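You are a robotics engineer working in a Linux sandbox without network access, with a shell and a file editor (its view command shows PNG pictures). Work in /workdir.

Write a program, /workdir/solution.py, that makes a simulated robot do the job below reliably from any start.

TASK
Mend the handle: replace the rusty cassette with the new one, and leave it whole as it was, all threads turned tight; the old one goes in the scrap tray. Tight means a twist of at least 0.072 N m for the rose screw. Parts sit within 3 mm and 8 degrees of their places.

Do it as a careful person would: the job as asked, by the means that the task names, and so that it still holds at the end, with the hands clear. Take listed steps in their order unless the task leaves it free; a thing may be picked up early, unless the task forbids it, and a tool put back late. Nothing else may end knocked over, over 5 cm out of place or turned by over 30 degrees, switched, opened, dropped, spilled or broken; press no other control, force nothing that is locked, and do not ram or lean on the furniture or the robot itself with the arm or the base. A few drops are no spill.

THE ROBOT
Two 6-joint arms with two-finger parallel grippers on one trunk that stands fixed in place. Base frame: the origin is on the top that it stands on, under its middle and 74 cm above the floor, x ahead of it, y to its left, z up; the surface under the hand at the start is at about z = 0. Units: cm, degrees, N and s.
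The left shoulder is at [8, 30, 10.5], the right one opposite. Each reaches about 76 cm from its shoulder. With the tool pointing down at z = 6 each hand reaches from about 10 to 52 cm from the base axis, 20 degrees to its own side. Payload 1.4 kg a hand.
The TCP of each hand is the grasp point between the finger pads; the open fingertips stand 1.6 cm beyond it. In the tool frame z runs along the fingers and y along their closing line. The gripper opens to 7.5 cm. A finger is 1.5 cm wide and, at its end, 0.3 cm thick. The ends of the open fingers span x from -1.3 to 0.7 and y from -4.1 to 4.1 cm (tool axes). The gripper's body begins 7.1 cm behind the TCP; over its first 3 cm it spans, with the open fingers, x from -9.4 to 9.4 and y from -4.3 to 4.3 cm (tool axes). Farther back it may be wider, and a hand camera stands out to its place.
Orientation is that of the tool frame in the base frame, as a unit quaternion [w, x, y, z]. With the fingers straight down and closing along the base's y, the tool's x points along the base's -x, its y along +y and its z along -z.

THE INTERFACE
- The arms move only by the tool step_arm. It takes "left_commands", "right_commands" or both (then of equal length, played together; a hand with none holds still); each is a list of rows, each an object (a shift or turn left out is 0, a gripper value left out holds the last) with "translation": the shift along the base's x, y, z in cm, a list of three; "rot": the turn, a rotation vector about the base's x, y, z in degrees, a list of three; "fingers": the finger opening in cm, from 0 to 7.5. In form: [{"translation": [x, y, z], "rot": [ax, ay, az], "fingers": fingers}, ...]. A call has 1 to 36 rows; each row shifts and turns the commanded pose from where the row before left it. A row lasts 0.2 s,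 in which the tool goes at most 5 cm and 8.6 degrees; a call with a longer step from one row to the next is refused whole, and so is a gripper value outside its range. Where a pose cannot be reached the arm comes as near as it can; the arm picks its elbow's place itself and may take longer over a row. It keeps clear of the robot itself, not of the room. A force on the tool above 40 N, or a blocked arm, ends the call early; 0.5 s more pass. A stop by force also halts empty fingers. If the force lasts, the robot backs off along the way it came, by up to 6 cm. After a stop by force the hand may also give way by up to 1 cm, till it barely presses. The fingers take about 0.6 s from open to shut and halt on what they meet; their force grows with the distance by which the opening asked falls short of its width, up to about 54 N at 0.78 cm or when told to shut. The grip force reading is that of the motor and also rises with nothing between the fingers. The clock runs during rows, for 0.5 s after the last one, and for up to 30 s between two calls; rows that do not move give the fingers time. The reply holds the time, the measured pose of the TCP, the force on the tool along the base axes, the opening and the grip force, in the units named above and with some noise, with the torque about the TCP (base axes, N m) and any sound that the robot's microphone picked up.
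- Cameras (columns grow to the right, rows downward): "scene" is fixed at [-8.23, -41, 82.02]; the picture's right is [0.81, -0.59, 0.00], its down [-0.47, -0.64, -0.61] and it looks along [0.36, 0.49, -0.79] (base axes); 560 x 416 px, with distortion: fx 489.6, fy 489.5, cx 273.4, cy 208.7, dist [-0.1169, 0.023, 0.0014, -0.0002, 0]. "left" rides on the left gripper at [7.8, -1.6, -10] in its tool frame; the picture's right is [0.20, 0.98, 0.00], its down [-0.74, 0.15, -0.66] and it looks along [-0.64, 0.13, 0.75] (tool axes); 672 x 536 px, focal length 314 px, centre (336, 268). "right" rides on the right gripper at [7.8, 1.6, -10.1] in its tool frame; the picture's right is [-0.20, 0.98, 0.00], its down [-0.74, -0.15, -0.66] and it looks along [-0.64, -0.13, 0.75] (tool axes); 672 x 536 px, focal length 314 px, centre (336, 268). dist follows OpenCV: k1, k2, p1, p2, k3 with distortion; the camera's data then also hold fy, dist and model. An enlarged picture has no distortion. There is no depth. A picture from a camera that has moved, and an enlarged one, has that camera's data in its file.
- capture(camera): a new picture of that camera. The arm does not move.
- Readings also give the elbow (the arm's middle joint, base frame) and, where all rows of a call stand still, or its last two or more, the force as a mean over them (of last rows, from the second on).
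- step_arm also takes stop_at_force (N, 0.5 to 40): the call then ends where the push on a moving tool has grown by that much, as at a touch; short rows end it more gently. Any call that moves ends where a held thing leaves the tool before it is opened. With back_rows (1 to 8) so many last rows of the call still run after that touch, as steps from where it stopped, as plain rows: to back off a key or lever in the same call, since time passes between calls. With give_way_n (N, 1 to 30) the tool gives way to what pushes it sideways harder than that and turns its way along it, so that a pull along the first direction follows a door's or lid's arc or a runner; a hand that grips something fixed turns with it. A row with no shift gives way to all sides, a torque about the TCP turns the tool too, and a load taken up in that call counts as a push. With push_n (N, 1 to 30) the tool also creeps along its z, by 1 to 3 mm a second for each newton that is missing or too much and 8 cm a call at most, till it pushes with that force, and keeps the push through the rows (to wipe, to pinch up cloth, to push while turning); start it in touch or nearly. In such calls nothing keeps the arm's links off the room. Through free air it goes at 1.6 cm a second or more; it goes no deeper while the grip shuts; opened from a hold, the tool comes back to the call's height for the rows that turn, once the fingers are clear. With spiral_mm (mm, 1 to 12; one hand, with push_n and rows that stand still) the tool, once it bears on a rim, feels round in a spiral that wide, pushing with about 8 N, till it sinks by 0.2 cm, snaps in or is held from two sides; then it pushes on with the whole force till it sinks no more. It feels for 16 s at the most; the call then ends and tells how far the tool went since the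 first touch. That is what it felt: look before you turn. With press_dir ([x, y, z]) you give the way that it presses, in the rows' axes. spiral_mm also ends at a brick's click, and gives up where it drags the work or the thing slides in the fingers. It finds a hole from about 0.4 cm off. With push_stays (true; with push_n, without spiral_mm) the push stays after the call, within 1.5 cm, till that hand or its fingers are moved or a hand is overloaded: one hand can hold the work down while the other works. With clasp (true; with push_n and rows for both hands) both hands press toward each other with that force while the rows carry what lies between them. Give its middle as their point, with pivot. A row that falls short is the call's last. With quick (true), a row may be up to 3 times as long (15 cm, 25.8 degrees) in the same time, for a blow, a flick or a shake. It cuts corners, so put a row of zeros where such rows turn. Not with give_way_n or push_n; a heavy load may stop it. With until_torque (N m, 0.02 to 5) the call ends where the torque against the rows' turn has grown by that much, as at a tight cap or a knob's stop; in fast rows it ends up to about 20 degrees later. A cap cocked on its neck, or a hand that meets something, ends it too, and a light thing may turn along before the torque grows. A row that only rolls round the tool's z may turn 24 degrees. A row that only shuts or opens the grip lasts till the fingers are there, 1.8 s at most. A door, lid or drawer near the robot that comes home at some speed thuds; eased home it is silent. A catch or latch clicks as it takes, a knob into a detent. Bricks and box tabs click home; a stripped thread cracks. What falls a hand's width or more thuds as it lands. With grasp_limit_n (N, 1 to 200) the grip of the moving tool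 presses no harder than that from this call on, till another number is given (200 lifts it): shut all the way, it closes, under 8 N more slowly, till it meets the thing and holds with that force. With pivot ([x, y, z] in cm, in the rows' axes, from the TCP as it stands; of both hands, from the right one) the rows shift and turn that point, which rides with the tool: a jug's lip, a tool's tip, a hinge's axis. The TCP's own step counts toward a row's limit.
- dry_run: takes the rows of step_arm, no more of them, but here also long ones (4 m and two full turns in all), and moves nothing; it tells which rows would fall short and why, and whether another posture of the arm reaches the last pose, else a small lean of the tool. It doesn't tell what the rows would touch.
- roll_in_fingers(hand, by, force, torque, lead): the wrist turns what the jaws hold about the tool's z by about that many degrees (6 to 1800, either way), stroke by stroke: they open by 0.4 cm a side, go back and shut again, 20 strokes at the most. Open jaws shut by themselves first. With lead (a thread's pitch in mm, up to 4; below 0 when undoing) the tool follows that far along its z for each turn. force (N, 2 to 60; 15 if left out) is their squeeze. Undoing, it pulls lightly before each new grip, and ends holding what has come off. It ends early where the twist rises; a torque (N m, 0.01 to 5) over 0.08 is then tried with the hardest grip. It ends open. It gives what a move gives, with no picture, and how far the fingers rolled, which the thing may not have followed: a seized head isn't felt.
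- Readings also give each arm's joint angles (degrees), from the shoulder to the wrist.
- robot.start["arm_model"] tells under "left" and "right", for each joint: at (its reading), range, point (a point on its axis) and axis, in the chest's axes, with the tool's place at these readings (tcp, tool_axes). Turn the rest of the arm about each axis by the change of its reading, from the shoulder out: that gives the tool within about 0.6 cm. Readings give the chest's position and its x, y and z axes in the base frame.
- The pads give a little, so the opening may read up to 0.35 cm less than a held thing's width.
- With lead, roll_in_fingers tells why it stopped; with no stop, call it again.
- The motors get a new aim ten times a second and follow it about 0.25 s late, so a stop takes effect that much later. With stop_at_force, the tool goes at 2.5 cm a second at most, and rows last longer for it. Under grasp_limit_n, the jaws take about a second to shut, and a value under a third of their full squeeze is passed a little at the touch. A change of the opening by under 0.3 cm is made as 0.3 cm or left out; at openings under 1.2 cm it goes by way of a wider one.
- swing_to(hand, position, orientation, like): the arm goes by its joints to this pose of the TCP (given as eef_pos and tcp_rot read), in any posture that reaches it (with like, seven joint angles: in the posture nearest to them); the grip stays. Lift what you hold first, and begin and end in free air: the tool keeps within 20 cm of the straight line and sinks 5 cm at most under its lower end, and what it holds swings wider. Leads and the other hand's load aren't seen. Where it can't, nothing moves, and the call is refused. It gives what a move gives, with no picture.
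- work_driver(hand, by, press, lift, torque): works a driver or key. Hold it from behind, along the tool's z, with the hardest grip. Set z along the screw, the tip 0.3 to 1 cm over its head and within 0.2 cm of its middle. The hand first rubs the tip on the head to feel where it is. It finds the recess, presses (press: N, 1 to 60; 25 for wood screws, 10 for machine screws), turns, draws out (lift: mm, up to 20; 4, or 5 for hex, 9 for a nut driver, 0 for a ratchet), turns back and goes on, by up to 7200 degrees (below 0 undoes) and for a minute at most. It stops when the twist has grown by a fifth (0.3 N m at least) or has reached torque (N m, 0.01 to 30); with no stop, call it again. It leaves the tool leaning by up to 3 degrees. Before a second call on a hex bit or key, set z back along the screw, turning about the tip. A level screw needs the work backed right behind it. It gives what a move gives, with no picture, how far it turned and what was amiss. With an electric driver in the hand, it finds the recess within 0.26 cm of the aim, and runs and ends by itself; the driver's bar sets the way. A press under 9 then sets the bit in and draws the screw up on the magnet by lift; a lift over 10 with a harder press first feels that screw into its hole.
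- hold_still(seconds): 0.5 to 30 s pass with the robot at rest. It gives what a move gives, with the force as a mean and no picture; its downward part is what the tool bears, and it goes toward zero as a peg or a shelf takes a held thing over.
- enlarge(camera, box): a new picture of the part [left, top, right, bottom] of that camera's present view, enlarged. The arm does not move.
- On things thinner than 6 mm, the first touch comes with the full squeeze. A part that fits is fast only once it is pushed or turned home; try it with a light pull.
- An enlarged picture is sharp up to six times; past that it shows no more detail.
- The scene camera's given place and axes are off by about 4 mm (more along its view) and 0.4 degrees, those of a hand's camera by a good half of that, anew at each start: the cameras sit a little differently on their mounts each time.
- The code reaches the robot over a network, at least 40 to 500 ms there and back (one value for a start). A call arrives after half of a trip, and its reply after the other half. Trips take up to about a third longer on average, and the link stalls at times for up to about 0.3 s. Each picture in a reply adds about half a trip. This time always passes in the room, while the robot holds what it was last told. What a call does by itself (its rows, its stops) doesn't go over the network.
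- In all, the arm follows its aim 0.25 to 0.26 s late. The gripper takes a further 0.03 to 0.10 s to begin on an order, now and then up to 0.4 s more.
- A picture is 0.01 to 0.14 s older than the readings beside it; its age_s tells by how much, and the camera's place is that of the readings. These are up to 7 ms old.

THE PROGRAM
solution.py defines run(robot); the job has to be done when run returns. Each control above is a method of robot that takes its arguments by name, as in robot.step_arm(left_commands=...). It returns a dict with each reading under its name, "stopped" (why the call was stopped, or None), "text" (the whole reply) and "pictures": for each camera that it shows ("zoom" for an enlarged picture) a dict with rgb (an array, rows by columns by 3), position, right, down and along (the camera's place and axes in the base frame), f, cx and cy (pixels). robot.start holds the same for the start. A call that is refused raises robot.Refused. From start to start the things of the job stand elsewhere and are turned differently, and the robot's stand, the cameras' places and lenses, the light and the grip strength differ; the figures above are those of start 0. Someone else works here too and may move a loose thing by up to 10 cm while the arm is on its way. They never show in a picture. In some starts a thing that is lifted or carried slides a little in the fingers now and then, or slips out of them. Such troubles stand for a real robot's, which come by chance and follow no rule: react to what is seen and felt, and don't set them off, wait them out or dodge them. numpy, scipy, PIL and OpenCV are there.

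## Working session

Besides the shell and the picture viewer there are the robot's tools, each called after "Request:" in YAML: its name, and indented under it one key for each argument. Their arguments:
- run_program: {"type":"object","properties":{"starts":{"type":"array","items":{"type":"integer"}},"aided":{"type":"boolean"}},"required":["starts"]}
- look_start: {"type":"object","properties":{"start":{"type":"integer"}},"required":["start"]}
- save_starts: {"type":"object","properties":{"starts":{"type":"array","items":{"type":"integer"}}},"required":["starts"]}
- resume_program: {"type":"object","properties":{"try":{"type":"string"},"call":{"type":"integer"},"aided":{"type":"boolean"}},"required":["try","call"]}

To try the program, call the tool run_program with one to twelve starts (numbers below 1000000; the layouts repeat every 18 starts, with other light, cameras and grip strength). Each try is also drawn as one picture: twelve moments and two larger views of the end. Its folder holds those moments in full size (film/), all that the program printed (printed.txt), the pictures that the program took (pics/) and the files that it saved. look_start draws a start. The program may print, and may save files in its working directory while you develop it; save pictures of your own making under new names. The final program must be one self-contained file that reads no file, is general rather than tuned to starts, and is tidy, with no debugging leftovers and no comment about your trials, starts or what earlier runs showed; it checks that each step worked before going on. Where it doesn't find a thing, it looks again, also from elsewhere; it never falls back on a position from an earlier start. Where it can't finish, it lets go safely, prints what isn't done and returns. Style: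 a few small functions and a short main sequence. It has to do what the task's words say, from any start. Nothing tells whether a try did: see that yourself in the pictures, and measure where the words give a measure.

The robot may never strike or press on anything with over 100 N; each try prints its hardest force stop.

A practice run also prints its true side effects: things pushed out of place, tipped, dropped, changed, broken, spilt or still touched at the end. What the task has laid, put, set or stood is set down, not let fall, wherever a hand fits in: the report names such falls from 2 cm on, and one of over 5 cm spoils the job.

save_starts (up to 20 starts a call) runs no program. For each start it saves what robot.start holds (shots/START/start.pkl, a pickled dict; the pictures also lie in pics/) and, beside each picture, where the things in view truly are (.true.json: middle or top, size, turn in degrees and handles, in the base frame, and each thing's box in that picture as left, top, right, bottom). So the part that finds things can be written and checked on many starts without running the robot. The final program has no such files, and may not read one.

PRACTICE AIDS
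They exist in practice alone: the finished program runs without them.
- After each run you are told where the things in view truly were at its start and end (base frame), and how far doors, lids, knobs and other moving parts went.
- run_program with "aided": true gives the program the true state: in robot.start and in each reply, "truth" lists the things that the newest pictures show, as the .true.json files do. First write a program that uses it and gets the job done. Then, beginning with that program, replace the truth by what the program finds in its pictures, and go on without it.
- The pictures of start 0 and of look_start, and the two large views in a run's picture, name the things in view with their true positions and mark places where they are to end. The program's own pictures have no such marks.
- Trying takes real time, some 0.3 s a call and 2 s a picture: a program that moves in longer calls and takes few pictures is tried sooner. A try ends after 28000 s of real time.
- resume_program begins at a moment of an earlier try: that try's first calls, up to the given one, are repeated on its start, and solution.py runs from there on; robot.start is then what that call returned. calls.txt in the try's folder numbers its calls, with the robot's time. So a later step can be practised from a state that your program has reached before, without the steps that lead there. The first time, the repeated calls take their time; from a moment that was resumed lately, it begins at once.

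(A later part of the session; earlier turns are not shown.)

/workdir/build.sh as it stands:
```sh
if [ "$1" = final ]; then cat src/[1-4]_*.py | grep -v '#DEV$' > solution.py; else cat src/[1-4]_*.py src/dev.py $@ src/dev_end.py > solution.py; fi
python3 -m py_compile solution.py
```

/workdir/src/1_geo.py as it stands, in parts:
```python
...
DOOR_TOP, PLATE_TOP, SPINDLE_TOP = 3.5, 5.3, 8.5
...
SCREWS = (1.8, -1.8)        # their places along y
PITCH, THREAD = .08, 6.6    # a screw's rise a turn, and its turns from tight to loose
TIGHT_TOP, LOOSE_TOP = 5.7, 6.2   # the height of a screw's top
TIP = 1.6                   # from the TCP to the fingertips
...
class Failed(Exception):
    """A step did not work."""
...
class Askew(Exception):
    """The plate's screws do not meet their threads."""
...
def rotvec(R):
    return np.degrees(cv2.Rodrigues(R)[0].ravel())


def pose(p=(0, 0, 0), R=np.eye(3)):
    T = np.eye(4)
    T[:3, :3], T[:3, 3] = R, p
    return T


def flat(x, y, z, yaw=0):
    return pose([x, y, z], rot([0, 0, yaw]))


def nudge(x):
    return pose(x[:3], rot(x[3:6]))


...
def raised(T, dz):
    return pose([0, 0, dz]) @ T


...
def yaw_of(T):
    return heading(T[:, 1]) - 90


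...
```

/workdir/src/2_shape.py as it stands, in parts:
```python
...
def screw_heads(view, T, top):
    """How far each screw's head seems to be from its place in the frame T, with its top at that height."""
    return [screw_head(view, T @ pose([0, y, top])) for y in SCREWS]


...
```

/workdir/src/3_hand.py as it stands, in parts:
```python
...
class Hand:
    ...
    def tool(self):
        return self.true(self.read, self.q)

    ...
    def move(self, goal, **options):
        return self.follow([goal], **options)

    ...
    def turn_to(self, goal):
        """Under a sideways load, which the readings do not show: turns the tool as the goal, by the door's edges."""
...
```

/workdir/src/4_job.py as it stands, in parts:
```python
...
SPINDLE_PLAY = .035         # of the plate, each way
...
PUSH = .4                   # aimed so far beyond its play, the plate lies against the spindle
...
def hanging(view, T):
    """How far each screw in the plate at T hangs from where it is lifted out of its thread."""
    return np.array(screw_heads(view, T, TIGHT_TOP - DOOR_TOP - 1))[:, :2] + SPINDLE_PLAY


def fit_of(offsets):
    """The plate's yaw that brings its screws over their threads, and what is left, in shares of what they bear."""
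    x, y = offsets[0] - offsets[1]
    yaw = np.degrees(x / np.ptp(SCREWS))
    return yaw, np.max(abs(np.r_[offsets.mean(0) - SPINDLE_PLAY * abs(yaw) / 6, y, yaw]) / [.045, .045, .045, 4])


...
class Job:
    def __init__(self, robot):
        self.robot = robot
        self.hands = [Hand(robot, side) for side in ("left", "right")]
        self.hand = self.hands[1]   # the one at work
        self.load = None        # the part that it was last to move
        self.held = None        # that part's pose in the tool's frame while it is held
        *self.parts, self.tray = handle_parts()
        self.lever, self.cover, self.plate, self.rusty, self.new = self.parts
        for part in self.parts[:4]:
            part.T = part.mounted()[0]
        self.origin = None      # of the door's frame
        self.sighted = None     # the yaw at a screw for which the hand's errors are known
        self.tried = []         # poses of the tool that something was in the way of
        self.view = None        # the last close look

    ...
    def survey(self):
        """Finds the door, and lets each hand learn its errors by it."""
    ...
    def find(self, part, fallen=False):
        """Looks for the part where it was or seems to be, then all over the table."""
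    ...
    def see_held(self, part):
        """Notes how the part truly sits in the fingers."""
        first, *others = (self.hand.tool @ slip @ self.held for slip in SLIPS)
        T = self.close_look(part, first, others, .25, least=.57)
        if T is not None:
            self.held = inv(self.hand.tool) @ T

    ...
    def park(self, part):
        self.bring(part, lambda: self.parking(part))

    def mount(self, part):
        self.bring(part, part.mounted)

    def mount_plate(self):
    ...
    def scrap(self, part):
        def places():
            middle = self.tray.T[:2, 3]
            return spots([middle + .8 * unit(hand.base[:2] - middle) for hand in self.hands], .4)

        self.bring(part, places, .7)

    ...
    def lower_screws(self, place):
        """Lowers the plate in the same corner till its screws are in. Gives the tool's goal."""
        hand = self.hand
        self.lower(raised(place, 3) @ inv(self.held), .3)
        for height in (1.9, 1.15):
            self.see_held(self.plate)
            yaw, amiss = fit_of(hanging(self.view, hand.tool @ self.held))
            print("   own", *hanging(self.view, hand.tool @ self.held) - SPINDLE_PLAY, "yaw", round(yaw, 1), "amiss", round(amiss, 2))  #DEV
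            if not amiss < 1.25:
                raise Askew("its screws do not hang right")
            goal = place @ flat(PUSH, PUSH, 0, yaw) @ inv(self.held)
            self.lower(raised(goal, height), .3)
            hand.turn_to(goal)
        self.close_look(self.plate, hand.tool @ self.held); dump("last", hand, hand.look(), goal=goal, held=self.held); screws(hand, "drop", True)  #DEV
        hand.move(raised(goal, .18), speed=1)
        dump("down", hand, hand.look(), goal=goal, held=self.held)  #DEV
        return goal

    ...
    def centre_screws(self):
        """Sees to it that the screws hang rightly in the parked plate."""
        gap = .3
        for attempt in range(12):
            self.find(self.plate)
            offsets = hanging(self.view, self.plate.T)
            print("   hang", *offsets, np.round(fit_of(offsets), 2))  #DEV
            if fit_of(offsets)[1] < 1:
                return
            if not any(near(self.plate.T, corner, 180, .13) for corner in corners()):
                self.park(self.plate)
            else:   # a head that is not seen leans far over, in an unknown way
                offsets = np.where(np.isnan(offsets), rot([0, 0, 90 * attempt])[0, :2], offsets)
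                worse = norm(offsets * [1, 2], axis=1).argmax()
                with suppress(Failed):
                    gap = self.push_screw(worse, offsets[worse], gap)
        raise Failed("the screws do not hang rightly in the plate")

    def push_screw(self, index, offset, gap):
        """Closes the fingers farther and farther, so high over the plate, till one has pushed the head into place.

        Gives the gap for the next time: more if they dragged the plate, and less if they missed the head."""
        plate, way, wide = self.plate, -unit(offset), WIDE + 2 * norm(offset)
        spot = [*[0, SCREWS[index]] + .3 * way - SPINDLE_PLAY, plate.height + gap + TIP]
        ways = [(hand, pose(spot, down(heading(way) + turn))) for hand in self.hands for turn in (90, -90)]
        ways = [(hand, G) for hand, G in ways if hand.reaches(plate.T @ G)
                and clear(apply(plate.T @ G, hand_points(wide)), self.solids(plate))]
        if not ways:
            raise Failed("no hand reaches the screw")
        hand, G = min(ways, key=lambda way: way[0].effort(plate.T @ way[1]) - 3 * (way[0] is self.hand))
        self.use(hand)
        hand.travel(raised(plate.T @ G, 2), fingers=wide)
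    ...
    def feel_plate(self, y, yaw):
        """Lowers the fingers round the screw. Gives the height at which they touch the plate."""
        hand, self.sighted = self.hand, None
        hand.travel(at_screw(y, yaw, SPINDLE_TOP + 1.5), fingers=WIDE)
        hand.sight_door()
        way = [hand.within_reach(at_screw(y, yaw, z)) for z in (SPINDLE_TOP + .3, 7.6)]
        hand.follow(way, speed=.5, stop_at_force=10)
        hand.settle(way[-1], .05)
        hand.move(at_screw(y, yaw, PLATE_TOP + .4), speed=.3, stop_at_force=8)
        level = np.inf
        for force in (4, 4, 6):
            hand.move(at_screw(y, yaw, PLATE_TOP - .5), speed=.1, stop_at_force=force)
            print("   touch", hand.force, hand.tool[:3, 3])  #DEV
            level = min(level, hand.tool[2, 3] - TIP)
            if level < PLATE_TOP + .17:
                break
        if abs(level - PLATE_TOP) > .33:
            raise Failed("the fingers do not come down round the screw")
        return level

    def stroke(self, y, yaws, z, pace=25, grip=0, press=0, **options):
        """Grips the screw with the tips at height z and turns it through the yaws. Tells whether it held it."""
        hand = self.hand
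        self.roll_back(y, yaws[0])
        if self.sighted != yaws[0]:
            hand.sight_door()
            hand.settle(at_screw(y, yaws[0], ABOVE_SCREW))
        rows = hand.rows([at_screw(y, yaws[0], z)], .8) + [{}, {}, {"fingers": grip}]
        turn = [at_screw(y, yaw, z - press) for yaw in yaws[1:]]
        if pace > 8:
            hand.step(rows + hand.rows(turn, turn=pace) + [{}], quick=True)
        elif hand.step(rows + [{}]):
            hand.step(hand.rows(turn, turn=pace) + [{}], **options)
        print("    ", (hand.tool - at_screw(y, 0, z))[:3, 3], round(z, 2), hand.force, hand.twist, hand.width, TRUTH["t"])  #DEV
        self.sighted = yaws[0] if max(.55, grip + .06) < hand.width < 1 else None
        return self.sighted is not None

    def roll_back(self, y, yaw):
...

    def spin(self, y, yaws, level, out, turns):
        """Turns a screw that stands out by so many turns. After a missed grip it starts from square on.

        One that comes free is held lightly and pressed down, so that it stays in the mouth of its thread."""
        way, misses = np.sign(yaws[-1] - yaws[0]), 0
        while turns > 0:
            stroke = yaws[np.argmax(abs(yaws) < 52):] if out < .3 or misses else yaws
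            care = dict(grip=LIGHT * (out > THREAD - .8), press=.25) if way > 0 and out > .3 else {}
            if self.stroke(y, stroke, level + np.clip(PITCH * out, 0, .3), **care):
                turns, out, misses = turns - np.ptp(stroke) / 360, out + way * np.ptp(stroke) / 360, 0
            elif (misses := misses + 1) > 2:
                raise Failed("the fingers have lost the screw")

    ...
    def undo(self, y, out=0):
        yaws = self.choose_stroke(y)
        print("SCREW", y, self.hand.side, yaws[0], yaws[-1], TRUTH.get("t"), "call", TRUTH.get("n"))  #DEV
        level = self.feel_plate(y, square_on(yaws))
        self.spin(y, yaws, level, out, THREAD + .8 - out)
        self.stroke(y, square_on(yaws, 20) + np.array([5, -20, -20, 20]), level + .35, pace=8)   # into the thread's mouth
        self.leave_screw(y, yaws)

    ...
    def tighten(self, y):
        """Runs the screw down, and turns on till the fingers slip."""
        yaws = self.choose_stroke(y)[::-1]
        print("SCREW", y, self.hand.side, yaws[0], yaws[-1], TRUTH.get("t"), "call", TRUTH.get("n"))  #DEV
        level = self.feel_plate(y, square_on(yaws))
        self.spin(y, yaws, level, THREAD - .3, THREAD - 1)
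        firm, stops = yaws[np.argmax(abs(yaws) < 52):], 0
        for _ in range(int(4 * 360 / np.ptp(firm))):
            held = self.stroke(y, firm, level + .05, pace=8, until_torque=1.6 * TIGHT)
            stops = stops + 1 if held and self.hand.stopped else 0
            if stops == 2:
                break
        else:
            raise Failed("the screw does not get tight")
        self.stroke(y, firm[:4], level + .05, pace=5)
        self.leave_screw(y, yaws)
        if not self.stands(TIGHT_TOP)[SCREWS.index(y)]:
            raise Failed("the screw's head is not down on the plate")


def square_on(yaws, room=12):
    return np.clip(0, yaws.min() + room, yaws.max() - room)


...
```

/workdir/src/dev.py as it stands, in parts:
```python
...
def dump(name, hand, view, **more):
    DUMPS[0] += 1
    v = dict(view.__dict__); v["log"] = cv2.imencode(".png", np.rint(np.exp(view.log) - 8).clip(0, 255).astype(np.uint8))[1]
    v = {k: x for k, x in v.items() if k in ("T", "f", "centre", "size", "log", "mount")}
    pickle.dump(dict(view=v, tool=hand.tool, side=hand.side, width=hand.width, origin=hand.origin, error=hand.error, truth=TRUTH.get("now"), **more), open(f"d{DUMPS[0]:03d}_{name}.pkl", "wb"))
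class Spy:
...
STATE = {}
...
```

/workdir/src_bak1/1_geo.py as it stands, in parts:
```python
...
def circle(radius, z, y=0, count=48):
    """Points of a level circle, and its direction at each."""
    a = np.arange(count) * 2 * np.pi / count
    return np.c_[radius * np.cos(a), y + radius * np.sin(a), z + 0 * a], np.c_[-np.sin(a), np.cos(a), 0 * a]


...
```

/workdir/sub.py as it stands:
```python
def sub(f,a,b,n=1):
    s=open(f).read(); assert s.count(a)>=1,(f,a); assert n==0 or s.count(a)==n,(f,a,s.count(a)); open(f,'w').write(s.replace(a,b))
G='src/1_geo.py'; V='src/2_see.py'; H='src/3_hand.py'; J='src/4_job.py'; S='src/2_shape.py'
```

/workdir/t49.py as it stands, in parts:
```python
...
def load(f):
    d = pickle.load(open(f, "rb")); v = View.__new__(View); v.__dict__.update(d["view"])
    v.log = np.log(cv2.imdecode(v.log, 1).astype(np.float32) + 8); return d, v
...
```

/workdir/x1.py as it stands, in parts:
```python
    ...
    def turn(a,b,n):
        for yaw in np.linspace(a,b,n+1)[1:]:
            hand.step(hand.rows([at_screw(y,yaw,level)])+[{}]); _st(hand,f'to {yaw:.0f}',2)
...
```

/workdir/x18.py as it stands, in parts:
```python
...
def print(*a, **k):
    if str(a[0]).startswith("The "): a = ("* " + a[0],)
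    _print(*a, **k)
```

View /workdir/tmp/m1.png

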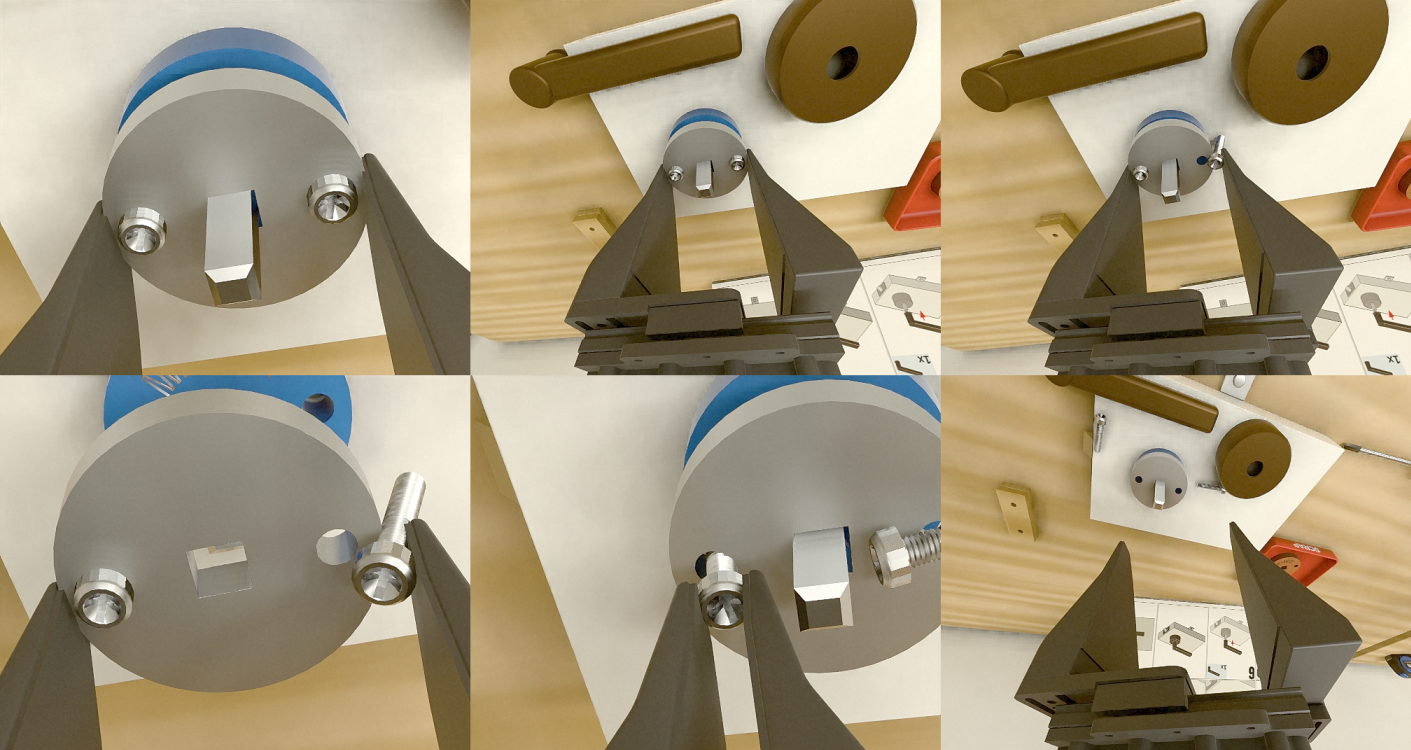

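View /workdir/tmp/m2.png

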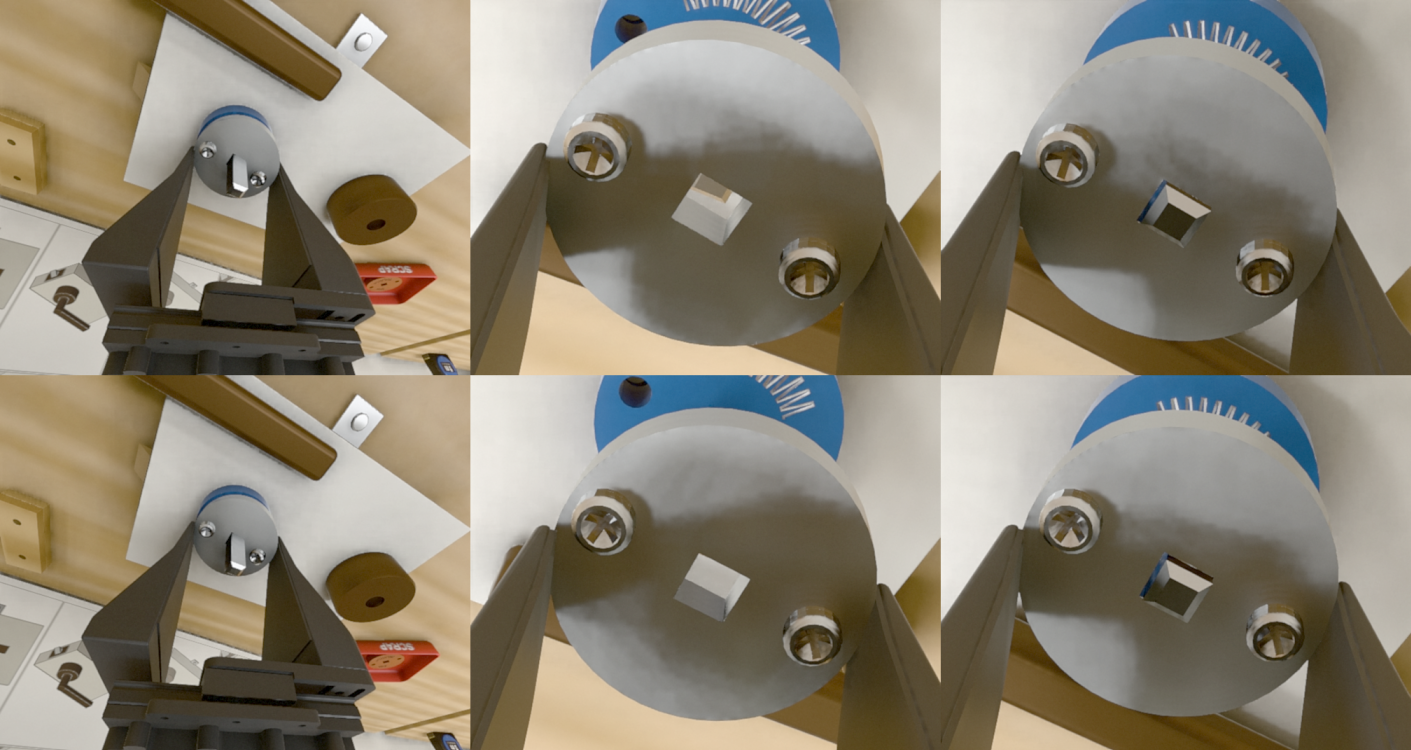

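```bash
cd /workdir; cat > t64.py <<'E'
# all landings of dev runs
import glob, re, numpy as np, sys
num = lambda s: np.array([float(x) for x in re.findall(r"-?\d+\.?\d*(?:e-?\d+)?|nan", s)])
rows = []; levels = []
for f in sorted(glob.glob("runs/09[3-9]_start*/log.txt") + glob.glob("runs/1[0-9][0-9]_start*/log.txt")):
    L = open(f).read().split("\n"); side = yaw = None
    for i, l in enumerate(L):
        if l.startswith("PLAN plate"): side = l.split()[2][0]
        if l.startswith("   to "): yaw = int(re.search(r"yaw (-?\d+)", l)[1]); pyaw = int(re.search(r"\] (-?\d+)", l)[1])
        if l.startswith("   touch") and not any(x.startswith("   touch") for x in L[i + 1:i + 3]): levels.append(num(l)[-1] - 1.6)
        if l.startswith("   own") and any(x.startswith("   own") for x in L[i - 10:i]):
            j = i + 1; turn = None
            while j < len(L) and L[j].startswith(("   turn", "   lowered", "   stop")):
                if L[j].startswith("   turn"): turn = num(L[j])
                j += 1
            if turn is None: continue
            out = "?"
            for x in L[j:j + 22]:
                if "in the way" in x: out = "WAY"; break
                if x.startswith("HEADS"):
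                    h = num(x)[1:].reshape(2, 3); out = "ok" if np.all(np.linalg.norm(h, axis=1) < .12) else "MISS" + "".join(str(k) for k in range(2) if not np.linalg.norm(h[k]) < .12); break
            o = num(l)
            rows.append((f.split("/")[1].replace("_start", "/"), side, (yaw + 180) % 360 - 180, o[:4] + .035, o[4], o[5], turn[1:3] + turn[4:6], turn[10:13], turn[13:16], out))
np.set_printoptions(precision=2, suppress=True, linewidth=200)
print(len(rows), sum(r[-1] == "ok" for r in rows), "levels", np.percentile(levels, [0, 2, 10, 50, 90, 98, 100]), len(levels))
for r in rows:
    if r[-1] != "ok": print(*r)
ok = [r for r in rows if r[-1] == "ok"]
for k, n in ((3, "own"), (5, "amiss"), (6, "true-goal"), (7, "turn"), (8, "force")): print(n, *np.percentile([r[k] for r in ok], [5, 25, 50, 75, 95], axis=0))
for lo, hi in ((0, .4), (.4, .6), (.6, .8), (.8, 1), (1, 1.3)): print(lo, hi, [sum(lo <= r[5] < hi and (r[-1] == "ok") == b for r in rows if r[-1] != "?") for b in (True, False)], end=" ")
import pickle; pickle.dump(rows, open("tmp/land.pkl", "wb"))
E
python3 t64.py
```

```text
102 88 levels [5.23 5.3  5.36 5.44 5.52 5.56 5.63] 380
093/253 l 15 [ 0.07 -0.01  0.02  0.02] 0.8 0.73 [0.34 0.38] [-0.04  0.   -0.11] [ 1.5  1.7 -2. ] MISS1
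093/255 r 45 [ 0.12 -0.    0.02  0.01] 1.5 1.23 [-0.34 -0.35] [ 0.1   0.06 -0.12] [-0.4 -1.3 -1.8] MISS0
093/255 r 45 [ 0.01  0.04 -0.04  0.06] 0.8 0.86 [-0.39 -0.39] [ 0.13 -0.04 -0.24] [-0.6 -0.9 -1. ] MISS1
093/256 l -30 [ 0.06 -0.04  0.02 -0.  ] 0.5 0.73 [-0.36 -0.36] [-0.19  0.11 -0.02] [-0.8 -1.2  0. ] MISS0
093/256 r 15 [-0.01  0.02  0.01  0.06] -0.3 0.76 [-0.3  -0.39] [ 0.2  -0.06  0.1 ] [-1.7 -1.2 -1.3] MISS1
098/278 l 15 [ 0.02  0.04 -0.    0.06] 0.4 0.92 [0.38 0.33] [ 0.05 -0.16 -0.26] [ 1.7  1.2 -0.2] MISS0
112/314 l 15 [0.02 0.04 0.02 0.06] -0.1 0.95 [0.32 0.38] [ 0.09 -0.16  0.43] [0.2 0.8 0. ] MISS1
114/332 l 15 [0.02 0.05 0.01 0.06] 0.1 1.04 [0.36 0.36] [ 0.08 -0.11  0.03] [ 1.4  0.9 -0.9] MISS0
118/8 l 15 [0.07 0.05 0.02 0.04] 0.8 0.76 [0.39 0.38] [-0.09  0.07  0.19] [-0.3  1.6 -0.5] MISS01
118/9 r -30 [0.12 0.05 0.02 0.03] 1.6 1.13 [-0.32 -0.34] [0.13 0.11 0.04] [-2.4 -1.5 -1. ] MISS0
121/336 r 0 [0.02 0.04 0.01 0.02] 0.1 0.57 [-0.3  -0.37] [0.19 0.07 0.03] [-1.6 -2.2 -1.9] WAY
121/338 l -45 [0.07 0.08 0.02 0.03] 0.7 1.11 [-0.35 -0.36] [ 0.05  0.06 -0.26] [ 0.9 -1.8 -0.4] MISS1
121/339 l 15 [ 0.05 -0.05  0.02 -0.04] 0.5 1.06 [-0.31 -0.38] [-0.09 -0.13  0.04] [-2.4  0.5 -0.6] WAY
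121/339 l 15 [ 0.02 -0.05  0.02 -0.04] 0.0 1.17 [-0.31 -0.38] [0.08 0.   0.12] [ 0.3 -1.4  0.7] WAY
own [-0.05 -0.04 -0.04 -0.04] [-0.01 -0.02 -0.01 -0.01] [0.01 0.01 0.02 0.01] [0.02 0.02 0.03 0.02] [0.06 0.04 0.07 0.05]
amiss 0.22 0.44 0.56 0.73 0.9364999999999999
true-goal [-0.4  -0.41] [-0.37 -0.37] [-0.34 -0.36] [-0.16 -0.15] [0.37 0.38]
turn [-0.17 -0.16 -0.24] [-0.09 -0.07 -0.1 ] [0.01 0.02 0.01] [0.1  0.09 0.09] [0.16 0.17 0.22]
force [-1.8  -1.9  -1.67] [-1.02 -1.   -0.8 ] [-0.4 -0.5 -0.3] [0.23 0.53 0.2 ] [1.5  1.7  0.76]
0 0.4 [np.int64(19), np.int64(0)] 0.4 0.6 [np.int64(29), np.int64(1)] 0.6 0.8 [np.int64(28), np.int64(4)] 0.8 1 [np.int64(9), np.int64(3)] 1 1.3 [np.int64(3), np.int64(6)] 
```

```bash
cd /workdir; cat > t65.py <<'E'
import pickle, numpy as np
rows = [r for r in pickle.load(open("tmp/land.pkl", "rb")) if r[-1] != "?"]
np.set_printoptions(precision=3, suppress=True, linewidth=200)
S = []
for r in rows:
    o = r[3].reshape(2, 2); yaw = r[4]; shrink = .035 * abs(yaw) / 6
    e = np.c_[[o[:, 0].mean()] * 2, o[:, 1]] - shrink
    bad = [r[-1] == "WAY" or r[-1].startswith("MISS") and str(k) in r[-1] for k in range(2)]
    flip = np.where(o.mean(0) > .035, -2 * (.035 - shrink), 0)
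    S.append((e, bad, r[-1] != "ok", e + flip))
for name, f in (("cheb", lambda e: abs(e).max()), ("rad", lambda e: np.linalg.norm(e, axis=1).max())):
    print(name)
    for lo, hi in zip([0, .015, .025, .032, .04, .048, .056], [.015, .025, .032, .04, .048, .056, .2]):
        sel = [s for s in S if lo <= f(s[0]) < hi]; print("  ", lo, hi, len(sel), "bad", sum(s[2] for s in sel), "| after flip", sum(lo <= f(s[3]) < hi for s in S))
import cv2
im = np.full((700, 700, 3), 255, np.uint8); rng = np.random.default_rng(0)
for k in (-.05, 0, .05): cv2.line(im, (0, int(350 - k * 4000)), (700, int(350 - k * 4000)), (200,) * 3); cv2.line(im, (int(350 + k * 4000), 0), (int(350 + k * 4000), 700), (200,) * 3)
for e, bad, any_, _ in S:
    for k in range(2):
        p = 350 + 4000 * (e[k] + rng.uniform(-.004, .004, 2)) * [1, -1]
        cv2.circle(im, (int(p[0]), int(p[1])), 6 if bad[k] else 4, (0, 0, 255) if bad[k] else (0, 160, 0), -1 if k else 2)
cv2.imwrite("tmp/m.png", im)
E
python3 t65.py
```

```text
cheb
   0 0.015 15 bad 0 | after flip 16
   0.015 0.025 18 bad 0 | after flip 22
   0.025 0.032 20 bad 0 | after flip 25
   0.032 0.04 22 bad 3 | after flip 21
   0.04 0.048 14 bad 1 | after flip 13
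   0.048 0.056 9 bad 7 | after flip 4
   0.056 0.2 4 bad 3 | after flip 1
rad
   0 0.015 10 bad 0 | after flip 11
   0.015 0.025 15 bad 0 | after flip 16
   0.025 0.032 21 bad 0 | after flip 26
   0.032 0.04 18 bad 1 | after flip 23
   0.04 0.048 17 bad 1 | after flip 13
   0.048 0.056 13 bad 5 | after flip 11
   0.056 0.2 8 bad 7 | after flip 2
```

View /workdir/tmp/m.png

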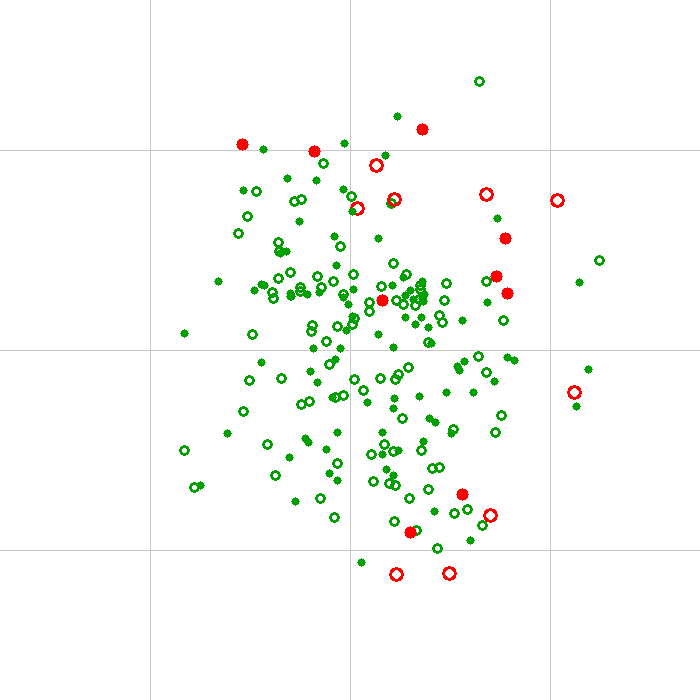

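```bash
cd /workdir; cat > e2.py <<'E'
from sub import *
sub(J, '''    """How far each screw in the plate at T hangs from where it is lifted out of its thread."""
    return np.array(screw_heads(view, T, TIGHT_TOP - DOOR_TOP - 1))[:, :2] + SPINDLE_PLAY


def fit_of(offsets):
    """The plate's yaw that brings its screws over their threads, and what is left, in shares of what they bear."""
    x, y = offsets[0] - offsets[1]
    yaw = np.degrees(x / np.ptp(SCREWS))
    return yaw, np.max(abs(np.r_[offsets.mean(0) - SPINDLE_PLAY * abs(yaw) / 6, y, yaw]) / [.045, .045, .045, 4])
''', '''    """How far each screw in the plate at T hangs from the middle of its hole."""
    return np.array(screw_heads(view, T, TIGHT_TOP - DOOR_TOP - 1))[:, :2]


def line_up(offsets):
    """The push, tilt and turn of the plate that bring its screws over their threads, and how far they still miss."""
    (x, y), mean = offsets[0] - offsets[1], offsets.mean(0)
    yaw, corner = np.clip(np.degrees(x / np.ptp(SCREWS)), -3, 3), np.where(mean > 0, -1, 1)
    tips = mean + corner * SPINDLE_PLAY * (1 - abs(yaw) / 6)
    swing = np.clip(tips, -.022, .022)
    miss = abs(tips - swing) + np.abs([x - np.radians(yaw) * np.ptp(SCREWS), y]) / 2
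    return nudge(np.r_[PUSH * corner, 0, np.degrees(swing[::-1] / 2.1) * [-1, 1], yaw]), norm(miss)
''')
sub(J, '''        """Lowers the plate in the same corner till its screws are in. Gives the tool's goal."""''',
       '''        """Lowers the plate in a corner of its play till its screws are in. Gives the tool's goal."""''')
sub(J, '''            yaw, amiss = fit_of(hanging(self.view, hand.tool @ self.held))
            print("   own", *hanging(self.view, hand.tool @ self.held) - SPINDLE_PLAY, "yaw", round(yaw, 1), "amiss", round(amiss, 2))  #DEV
            if not amiss < 1.25:
                raise Askew("its screws do not hang right")
            goal = place @ flat(PUSH, PUSH, 0, yaw) @ inv(self.held)
''', '''            trim, miss = line_up(hanging(self.view, hand.tool @ self.held))
            print("   OWN", *(1000 * hanging(self.view, hand.tool @ self.held)).round(), "trim", trim[:2, 3], rotvec(trim[:3, :3]), "miss", round(miss, 3))  #DEV
            if not miss < .036:
                raise Askew("its screws do not hang right")
            goal = place @ trim @ inv(self.held)
''')
sub(J, '''            print("   hang", *offsets, np.round(fit_of(offsets), 2))  #DEV
            if fit_of(offsets)[1] < 1:''', '''            print("   HANG", *(1000 * offsets).round(), round(line_up(offsets)[1], 3))  #DEV
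            if line_up(offsets)[1] < .025:''')
sub(J, "spot = [*[0, SCREWS[index]] + .3 * way - SPINDLE_PLAY, plate.height + gap + TIP]", "spot = [*[0, SCREWS[index]] + .3 * way, plate.height + gap + TIP]")
E
python3 e2.py; cat > t66.py <<'E'
import glob, re
OFFLINE = 1
exec("".join(open(f"src/{n}.py").read() for n in ("1_geo", "2_see", "2_shape", "3_hand", "4_job")))
np.set_printoptions(precision=3, suppress=True, linewidth=200)
num = lambda s: np.array([float(x) for x in re.findall(r"-?\d+\.?\d*(?:e-?\d+)?|nan", s)])
P = []; first = []
for f in sorted(glob.glob("runs/09[3-9]_start*/log.txt") + glob.glob("runs/1[0-2][0-9]_start*/log.txt")):
    last = None; n = 0
    for l in open(f):
        if l.startswith("   hang"):
            last = num(l)[:4].reshape(2, 2) - .035; n += 1
            if n == 1 and "118" not in f: first.append((line_up(last)[1], num(l)[-1]))
        if l.startswith("   own") and last is not None:
            o = num(l)[:4].reshape(2, 2); P.append((line_up(last)[1], line_up(o)[1], num(l)[-1], *(o - last).ravel())); last = None
P = np.array(P); first = np.array(first)
print(len(P), "parked", np.nanpercentile(P[:, 0], [25, 50, 75, 90, 97]), "hand", np.nanpercentile(P[:, 1], [25, 50, 75, 90, 97]))
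print("diff", np.nanpercentile(P[:, 3:], [5, 25, 50, 75, 95], axis=0).T)
print("first looks", len(first), "pass new", np.mean(first[:, 0] < .025), "old", np.mean(first[:, 1] < 1))
S = P[P[:, 0] < .025]; print("in hand pass", [(t, np.mean(S[:, 1] < t).round(2)) for t in (.025, .03, .036)], "old", np.mean(P[:, 2] < 1.25))
E
OMP_NUM_THREADS=1 python3 t66.py
```

```text
130 parked [0.005 0.005 0.015 0.02  0.025] hand [0.005 0.013 0.02  0.041 0.093]
diff [[-0.035 -0.015  0.005  0.015  0.073]
 [-0.035 -0.015  0.005  0.025  0.064]
 [-0.025 -0.015  0.005  0.015  0.053]
 [-0.035 -0.015  0.005  0.025  0.063]]
first looks 79 pass new 0.569620253164557 old 0.569620253164557
in hand pass [(0.025, np.float64(0.79)), (0.03, np.float64(0.82)), (0.036, np.float64(0.85))] old 0.8076923076923077
```

```bash
cd /workdir; cat > e3.py <<'E'
from sub import *
sub(J, "if not miss < .036:", "if not miss < .033:")
sub(J, '''        hand.move(raised(goal, .18), speed=1)
''', '''        hand.move(raised(goal, .18), speed=1)
''')
sub(J, '''        self.sighted = None     # the yaw''', '''        self.level = None       # the height at which the fingertips touch the plate
        self.sighted = None     # the yaw''')
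sub(J, '''        """Lowers the fingers round the screw. Gives the height at which they touch the plate."""
        hand, self.sighted = self.hand, None
''', '''        """Lowers the fingers round the screw till they touch the plate."""
        hand, self.level, self.sighted = self.hand, np.inf, None
''')
sub(J, '''        level = np.inf
        for force in (4, 4, 6):
''', '''        for force in (4, 4, 6, 9):
''')
sub(J, '''            level = min(level, hand.tool[2, 3] - TIP)
            if level < PLATE_TOP + .17:
                break
        if abs(level - PLATE_TOP) > .33:
            raise Failed("the fingers do not come down round the screw")
        return level

    def stroke(self, y, yaws, z, pace=25, grip=0, press=0, **options):
        """Grips the screw with the tips at height z and turns it through the yaws. Tells whether it held it."""
        hand = self.hand
''', '''            self.level = min(self.level, hand.tool[2, 3] - TIP)
            if self.level < PLATE_TOP + .17:
                break
        if abs(self.level - PLATE_TOP) > .33:
            raise Failed("the fingers do not come down round the screw")

    def stroke(self, y, yaws, height, pace=25, grip=0, press=0, **options):
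        """Grips the screw so high over the plate and turns it through the yaws. Tells whether it held it."""
        hand, z = self.hand, self.level + height
''')
sub(J, '''        self.sighted = yaws[0] if max(.55, grip + .06) < hand.width < 1 else None
        return self.sighted is not None
''', '''        if max(.55, grip + .06) < hand.width < 1:
            self.sighted = yaws[0]
            return True
        self.sighted, self.level = None, max(self.level - .15, PLATE_TOP - .1)  # the tips may have been too high
        return False
''')
sub(J, "def spin(self, y, yaws, level, out, turns):", "def spin(self, y, yaws, out, turns):")
sub(J, "self.stroke(y, stroke, level + np.clip(PITCH * out, 0, .3), **care)", "self.stroke(y, stroke, np.clip(PITCH * out, 0, .3), **care)")
sub(J, '''        level = self.feel_plate(y, square_on(yaws))
        self.spin(y, yaws, level, out, THREAD + .8 - out)
        self.stroke(y, square_on(yaws, 20) + np.array([5, -20, -20, 20]), level + .35, pace=8)''', '''        self.feel_plate(y, square_on(yaws))
        self.spin(y, yaws, out, THREAD + .8 - out)
        self.stroke(y, square_on(yaws, 20) + np.array([5, -20, -20, 20]), .35, pace=8)''')
sub(J, '''        level = self.feel_plate(y, square_on(yaws))
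        self.spin(y, yaws, level, THREAD - .3, THREAD - 1)''', '''        self.feel_plate(y, square_on(yaws))
        self.spin(y, yaws, THREAD - .3, THREAD - 1)''')
sub(J, "self.stroke(y, firm, level + .05, pace=8", "self.stroke(y, firm, .05, pace=8")
sub(J, "self.stroke(y, firm[:4], level + .05, pace=5)", "self.stroke(y, firm[:4], .05, pace=5)")
E
python3 e3.py; grep -n "level" src/4_job.py | cut -c1-150
# how often are grips missed, in undoing and tightening?
python3 - <<'E'
import glob, re
from collections import Counter
C = Counter()
for f in glob.glob("runs/1[12][1-4]_start[23]??/log.txt"):
    step = 0; k = 0
    for l in open(f):
        if l.startswith("=== STEP"): step = int(l.split()[2]); k = 0
        m = re.search(r"\] (\d\.\d+) \[[^]]*\] (-?[\d.]+) ([\d.]+) [\d.]+$", l.strip())
        if m and step in (6, 7, 12, 13):
            k += 1; w = float(m[3]); C[("undo" if step < 8 else "tight", "all")] += 1
            if not .55 < w < 1 or step < 8 and .55 < w <= .71: C[("undo" if step < 8 else "tight", k, w)] += 1
print(sorted(C.items(), key=str))
E
```

```text
39:    """Whether the fingers point down and close on the level, more or less."""
123:        self.level = None       # the height at which the fingertips touch the plate
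199:        """Looks for the part from where the hand is. Tells whether it was found, lying level or as it lay."""
476:        """Lifts the plate level and in a corner of its play, so that it takes both screws up in a known place."""
597:        hand, self.level, self.sighted = self.hand, np.inf, None
607:            self.level = min(self.level, hand.tool[2, 3] - TIP)
608:            if self.level < PLATE_TOP + .17:
610:        if abs(self.level - PLATE_TOP) > .33:
615:        hand, z = self.hand, self.level + height
630:        self.sighted, self.level = None, max(self.level - .15, PLATE_TOP - .1)  # the tips may have been too high
[(('tight', 'all'), 1536), (('tight', 10, 0.0), 1), (('tight', 11, 0.0), 1), (('tight', 11, 0.4), 1), (('tight', 12, 0.0), 2), (('tight', 13, 0.0), 3), (('tight', 14, 0.0), 1), (('tight', 15, 0.0), 4), (('tight', 16, 0.0), 1), (('tight', 17, 0.0), 1), (('tight', 18, 0.0), 1), (('tight', 19, 0.0), 1), (('tight', 20, 0.0), 1), (('tight', 21, 0.0), 1), (('tight', 22, 0.0), 1), (('tight', 23, 0.0), 1), (('tight', 24, 0.0), 1), (('tight', 25, 0.0), 1), (('tight', 6, 0.0), 1), (('tight', 8, 0.0), 2), (('tight', 9, 0.0), 2), (('undo', 'all'), 1781), (('undo', 10, 0.7), 1), (('undo', 10, 0.71), 1), (('undo', 12, 0.0), 1), (('undo', 13, 0.7), 1), (('undo', 18, 0.7), 1), (('undo', 2, 0.0), 1), (('undo', 2, 0.71), 1), (('undo', 20, 0.7), 1), (('undo', 21, 0.0), 1), (('undo', 21, 0.71), 1), (('undo', 22, 0.7), 1), (('undo', 24, 0.7), 1), (('undo', 24, 0.71), 1), (('undo', 25, 0.71), 1), (('undo', 28, 0.0), 1), (('undo', 29, 0.7), 1), (('undo', 35, 0.71), 1), (('undo', 36, 0.7), 1), (('undo', 4, 0.21), 1), (('undo', 4, 0.7), 2), (('undo', 41, 0.7), 1), (('undo', 5, 0.2), 1), (('undo', 6, 0.71), 1), (('undo', 7, 0.0), 2), (('undo', 9, 0.7), 1)]
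```

```bash
cd /workdir; cat > x19.py <<'E'
import random
def _lift(self):
    hand = self.hand
    self.see_held(self.plate)
    seen = hand.tool @ self.held
    push = [PUSH * random.choice((1, 0, -1)) for _ in range(2)] if STATE.get("cycle") else [PUSH, PUSH]
    print("LIFT", push)
    goal = flat(*seen[:3, 3], 180 * round(yaw_of(seen) / 180)) @ pose([*push, .22]) @ inv(self.held)
    hand.move(goal); hand.turn_to(goal); hand.move(raised(goal, 1.2), speed=.65)
Job.lift_screws = _lift
def _run(robot):
    robot = Spy(robot); job = Job(robot); STATE["job"] = job
    job.survey(); job.find(job.new); job.find(job.tray); random.seed(int(job.origin.sum() * 1e4))
    job.park(job.lever); job.park(job.cover); job.undo(SCREWS[0]); job.undo(SCREWS[1]); job.park(job.plate)
    job.scrap(job.rusty); job.mount(job.new); job.mount_plate()
    for STATE["cycle"] in range(1, 5):
        job.park(job.plate); job.mount_plate()
_print = print
def print(*a, **k):
    if str(a[0]).startswith(("The ", "A screw")): a = ("* " + a[0],)
    _print(*a, **k)
E
cat > t67.py <<'E'
# landings with the new line-up
import glob, re, numpy as np, sys
num = lambda s: np.array([float(x) for x in re.findall(r"-?\d+\.?\d*(?:e-?\d+)?|nan", s)])
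np.set_printoptions(precision=2, suppress=True, linewidth=200)
rows = []; rej = 0; pushes = 0; mounts = 0
for f in sorted(sum((glob.glob(f"runs/{r}_start*/log.txt") for r in sys.argv[1:]), [])):
    L = open(f).read().split("\n"); side = None
    for i, l in enumerate(L):
        rej += "do not hang right." in l; pushes += l.startswith("   HANG") and not num(l)[-1] < .025; mounts += "mount_plate" in l
        if l.startswith("PLAN plate"): side = l.split()[2][0]
        if l.startswith("   OWN") and any(x.startswith("   OWN") for x in L[i - 10:i]):
            j = i + 1; turn = None
            while j < len(L) and L[j].startswith(("   turn", "   lowered", "   stop")):
                if L[j].startswith("   turn"): turn = num(L[j])
                j += 1
            if turn is None: continue
            out = "?"
            for x in L[j:j + 22]:
                if "in the way" in x: out = "WAY"; break
                if x.startswith("HEADS"):
                    h = num(x)[1:].reshape(2, 3); out = "ok" if np.all(np.linalg.norm(h, axis=1) < .12) else "MISS" + "".join(str(k) for k in range(2) if not np.linalg.norm(h[k]) < .12); break
            o = num(l); rows.append((f.split("/")[1].replace("_start", "/"), side, o[:4], o[4:6], o[6:9], o[9], turn[1:3] + turn[4:6], turn[10:13], out))
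print(len(rows), "landings", sum(r[-1] == "ok" for r in rows), "ok; mounts", mounts, "rejected in hand", rej, "pushes", pushes)
print("flipped", [(sum(r[3][k] < 0 for r in rows)) for k in range(2)], "tilt", np.percentile([np.linalg.norm(r[4][:2]) for r in rows], [25, 50, 75, 100]), "miss", 1000 * np.percentile([r[5] for r in rows], [25, 50, 75, 100]))
for r in rows:
    if r[-1] != "ok": print(*r)
E
sh build.sh x19.py
```

```text
(no output)
```

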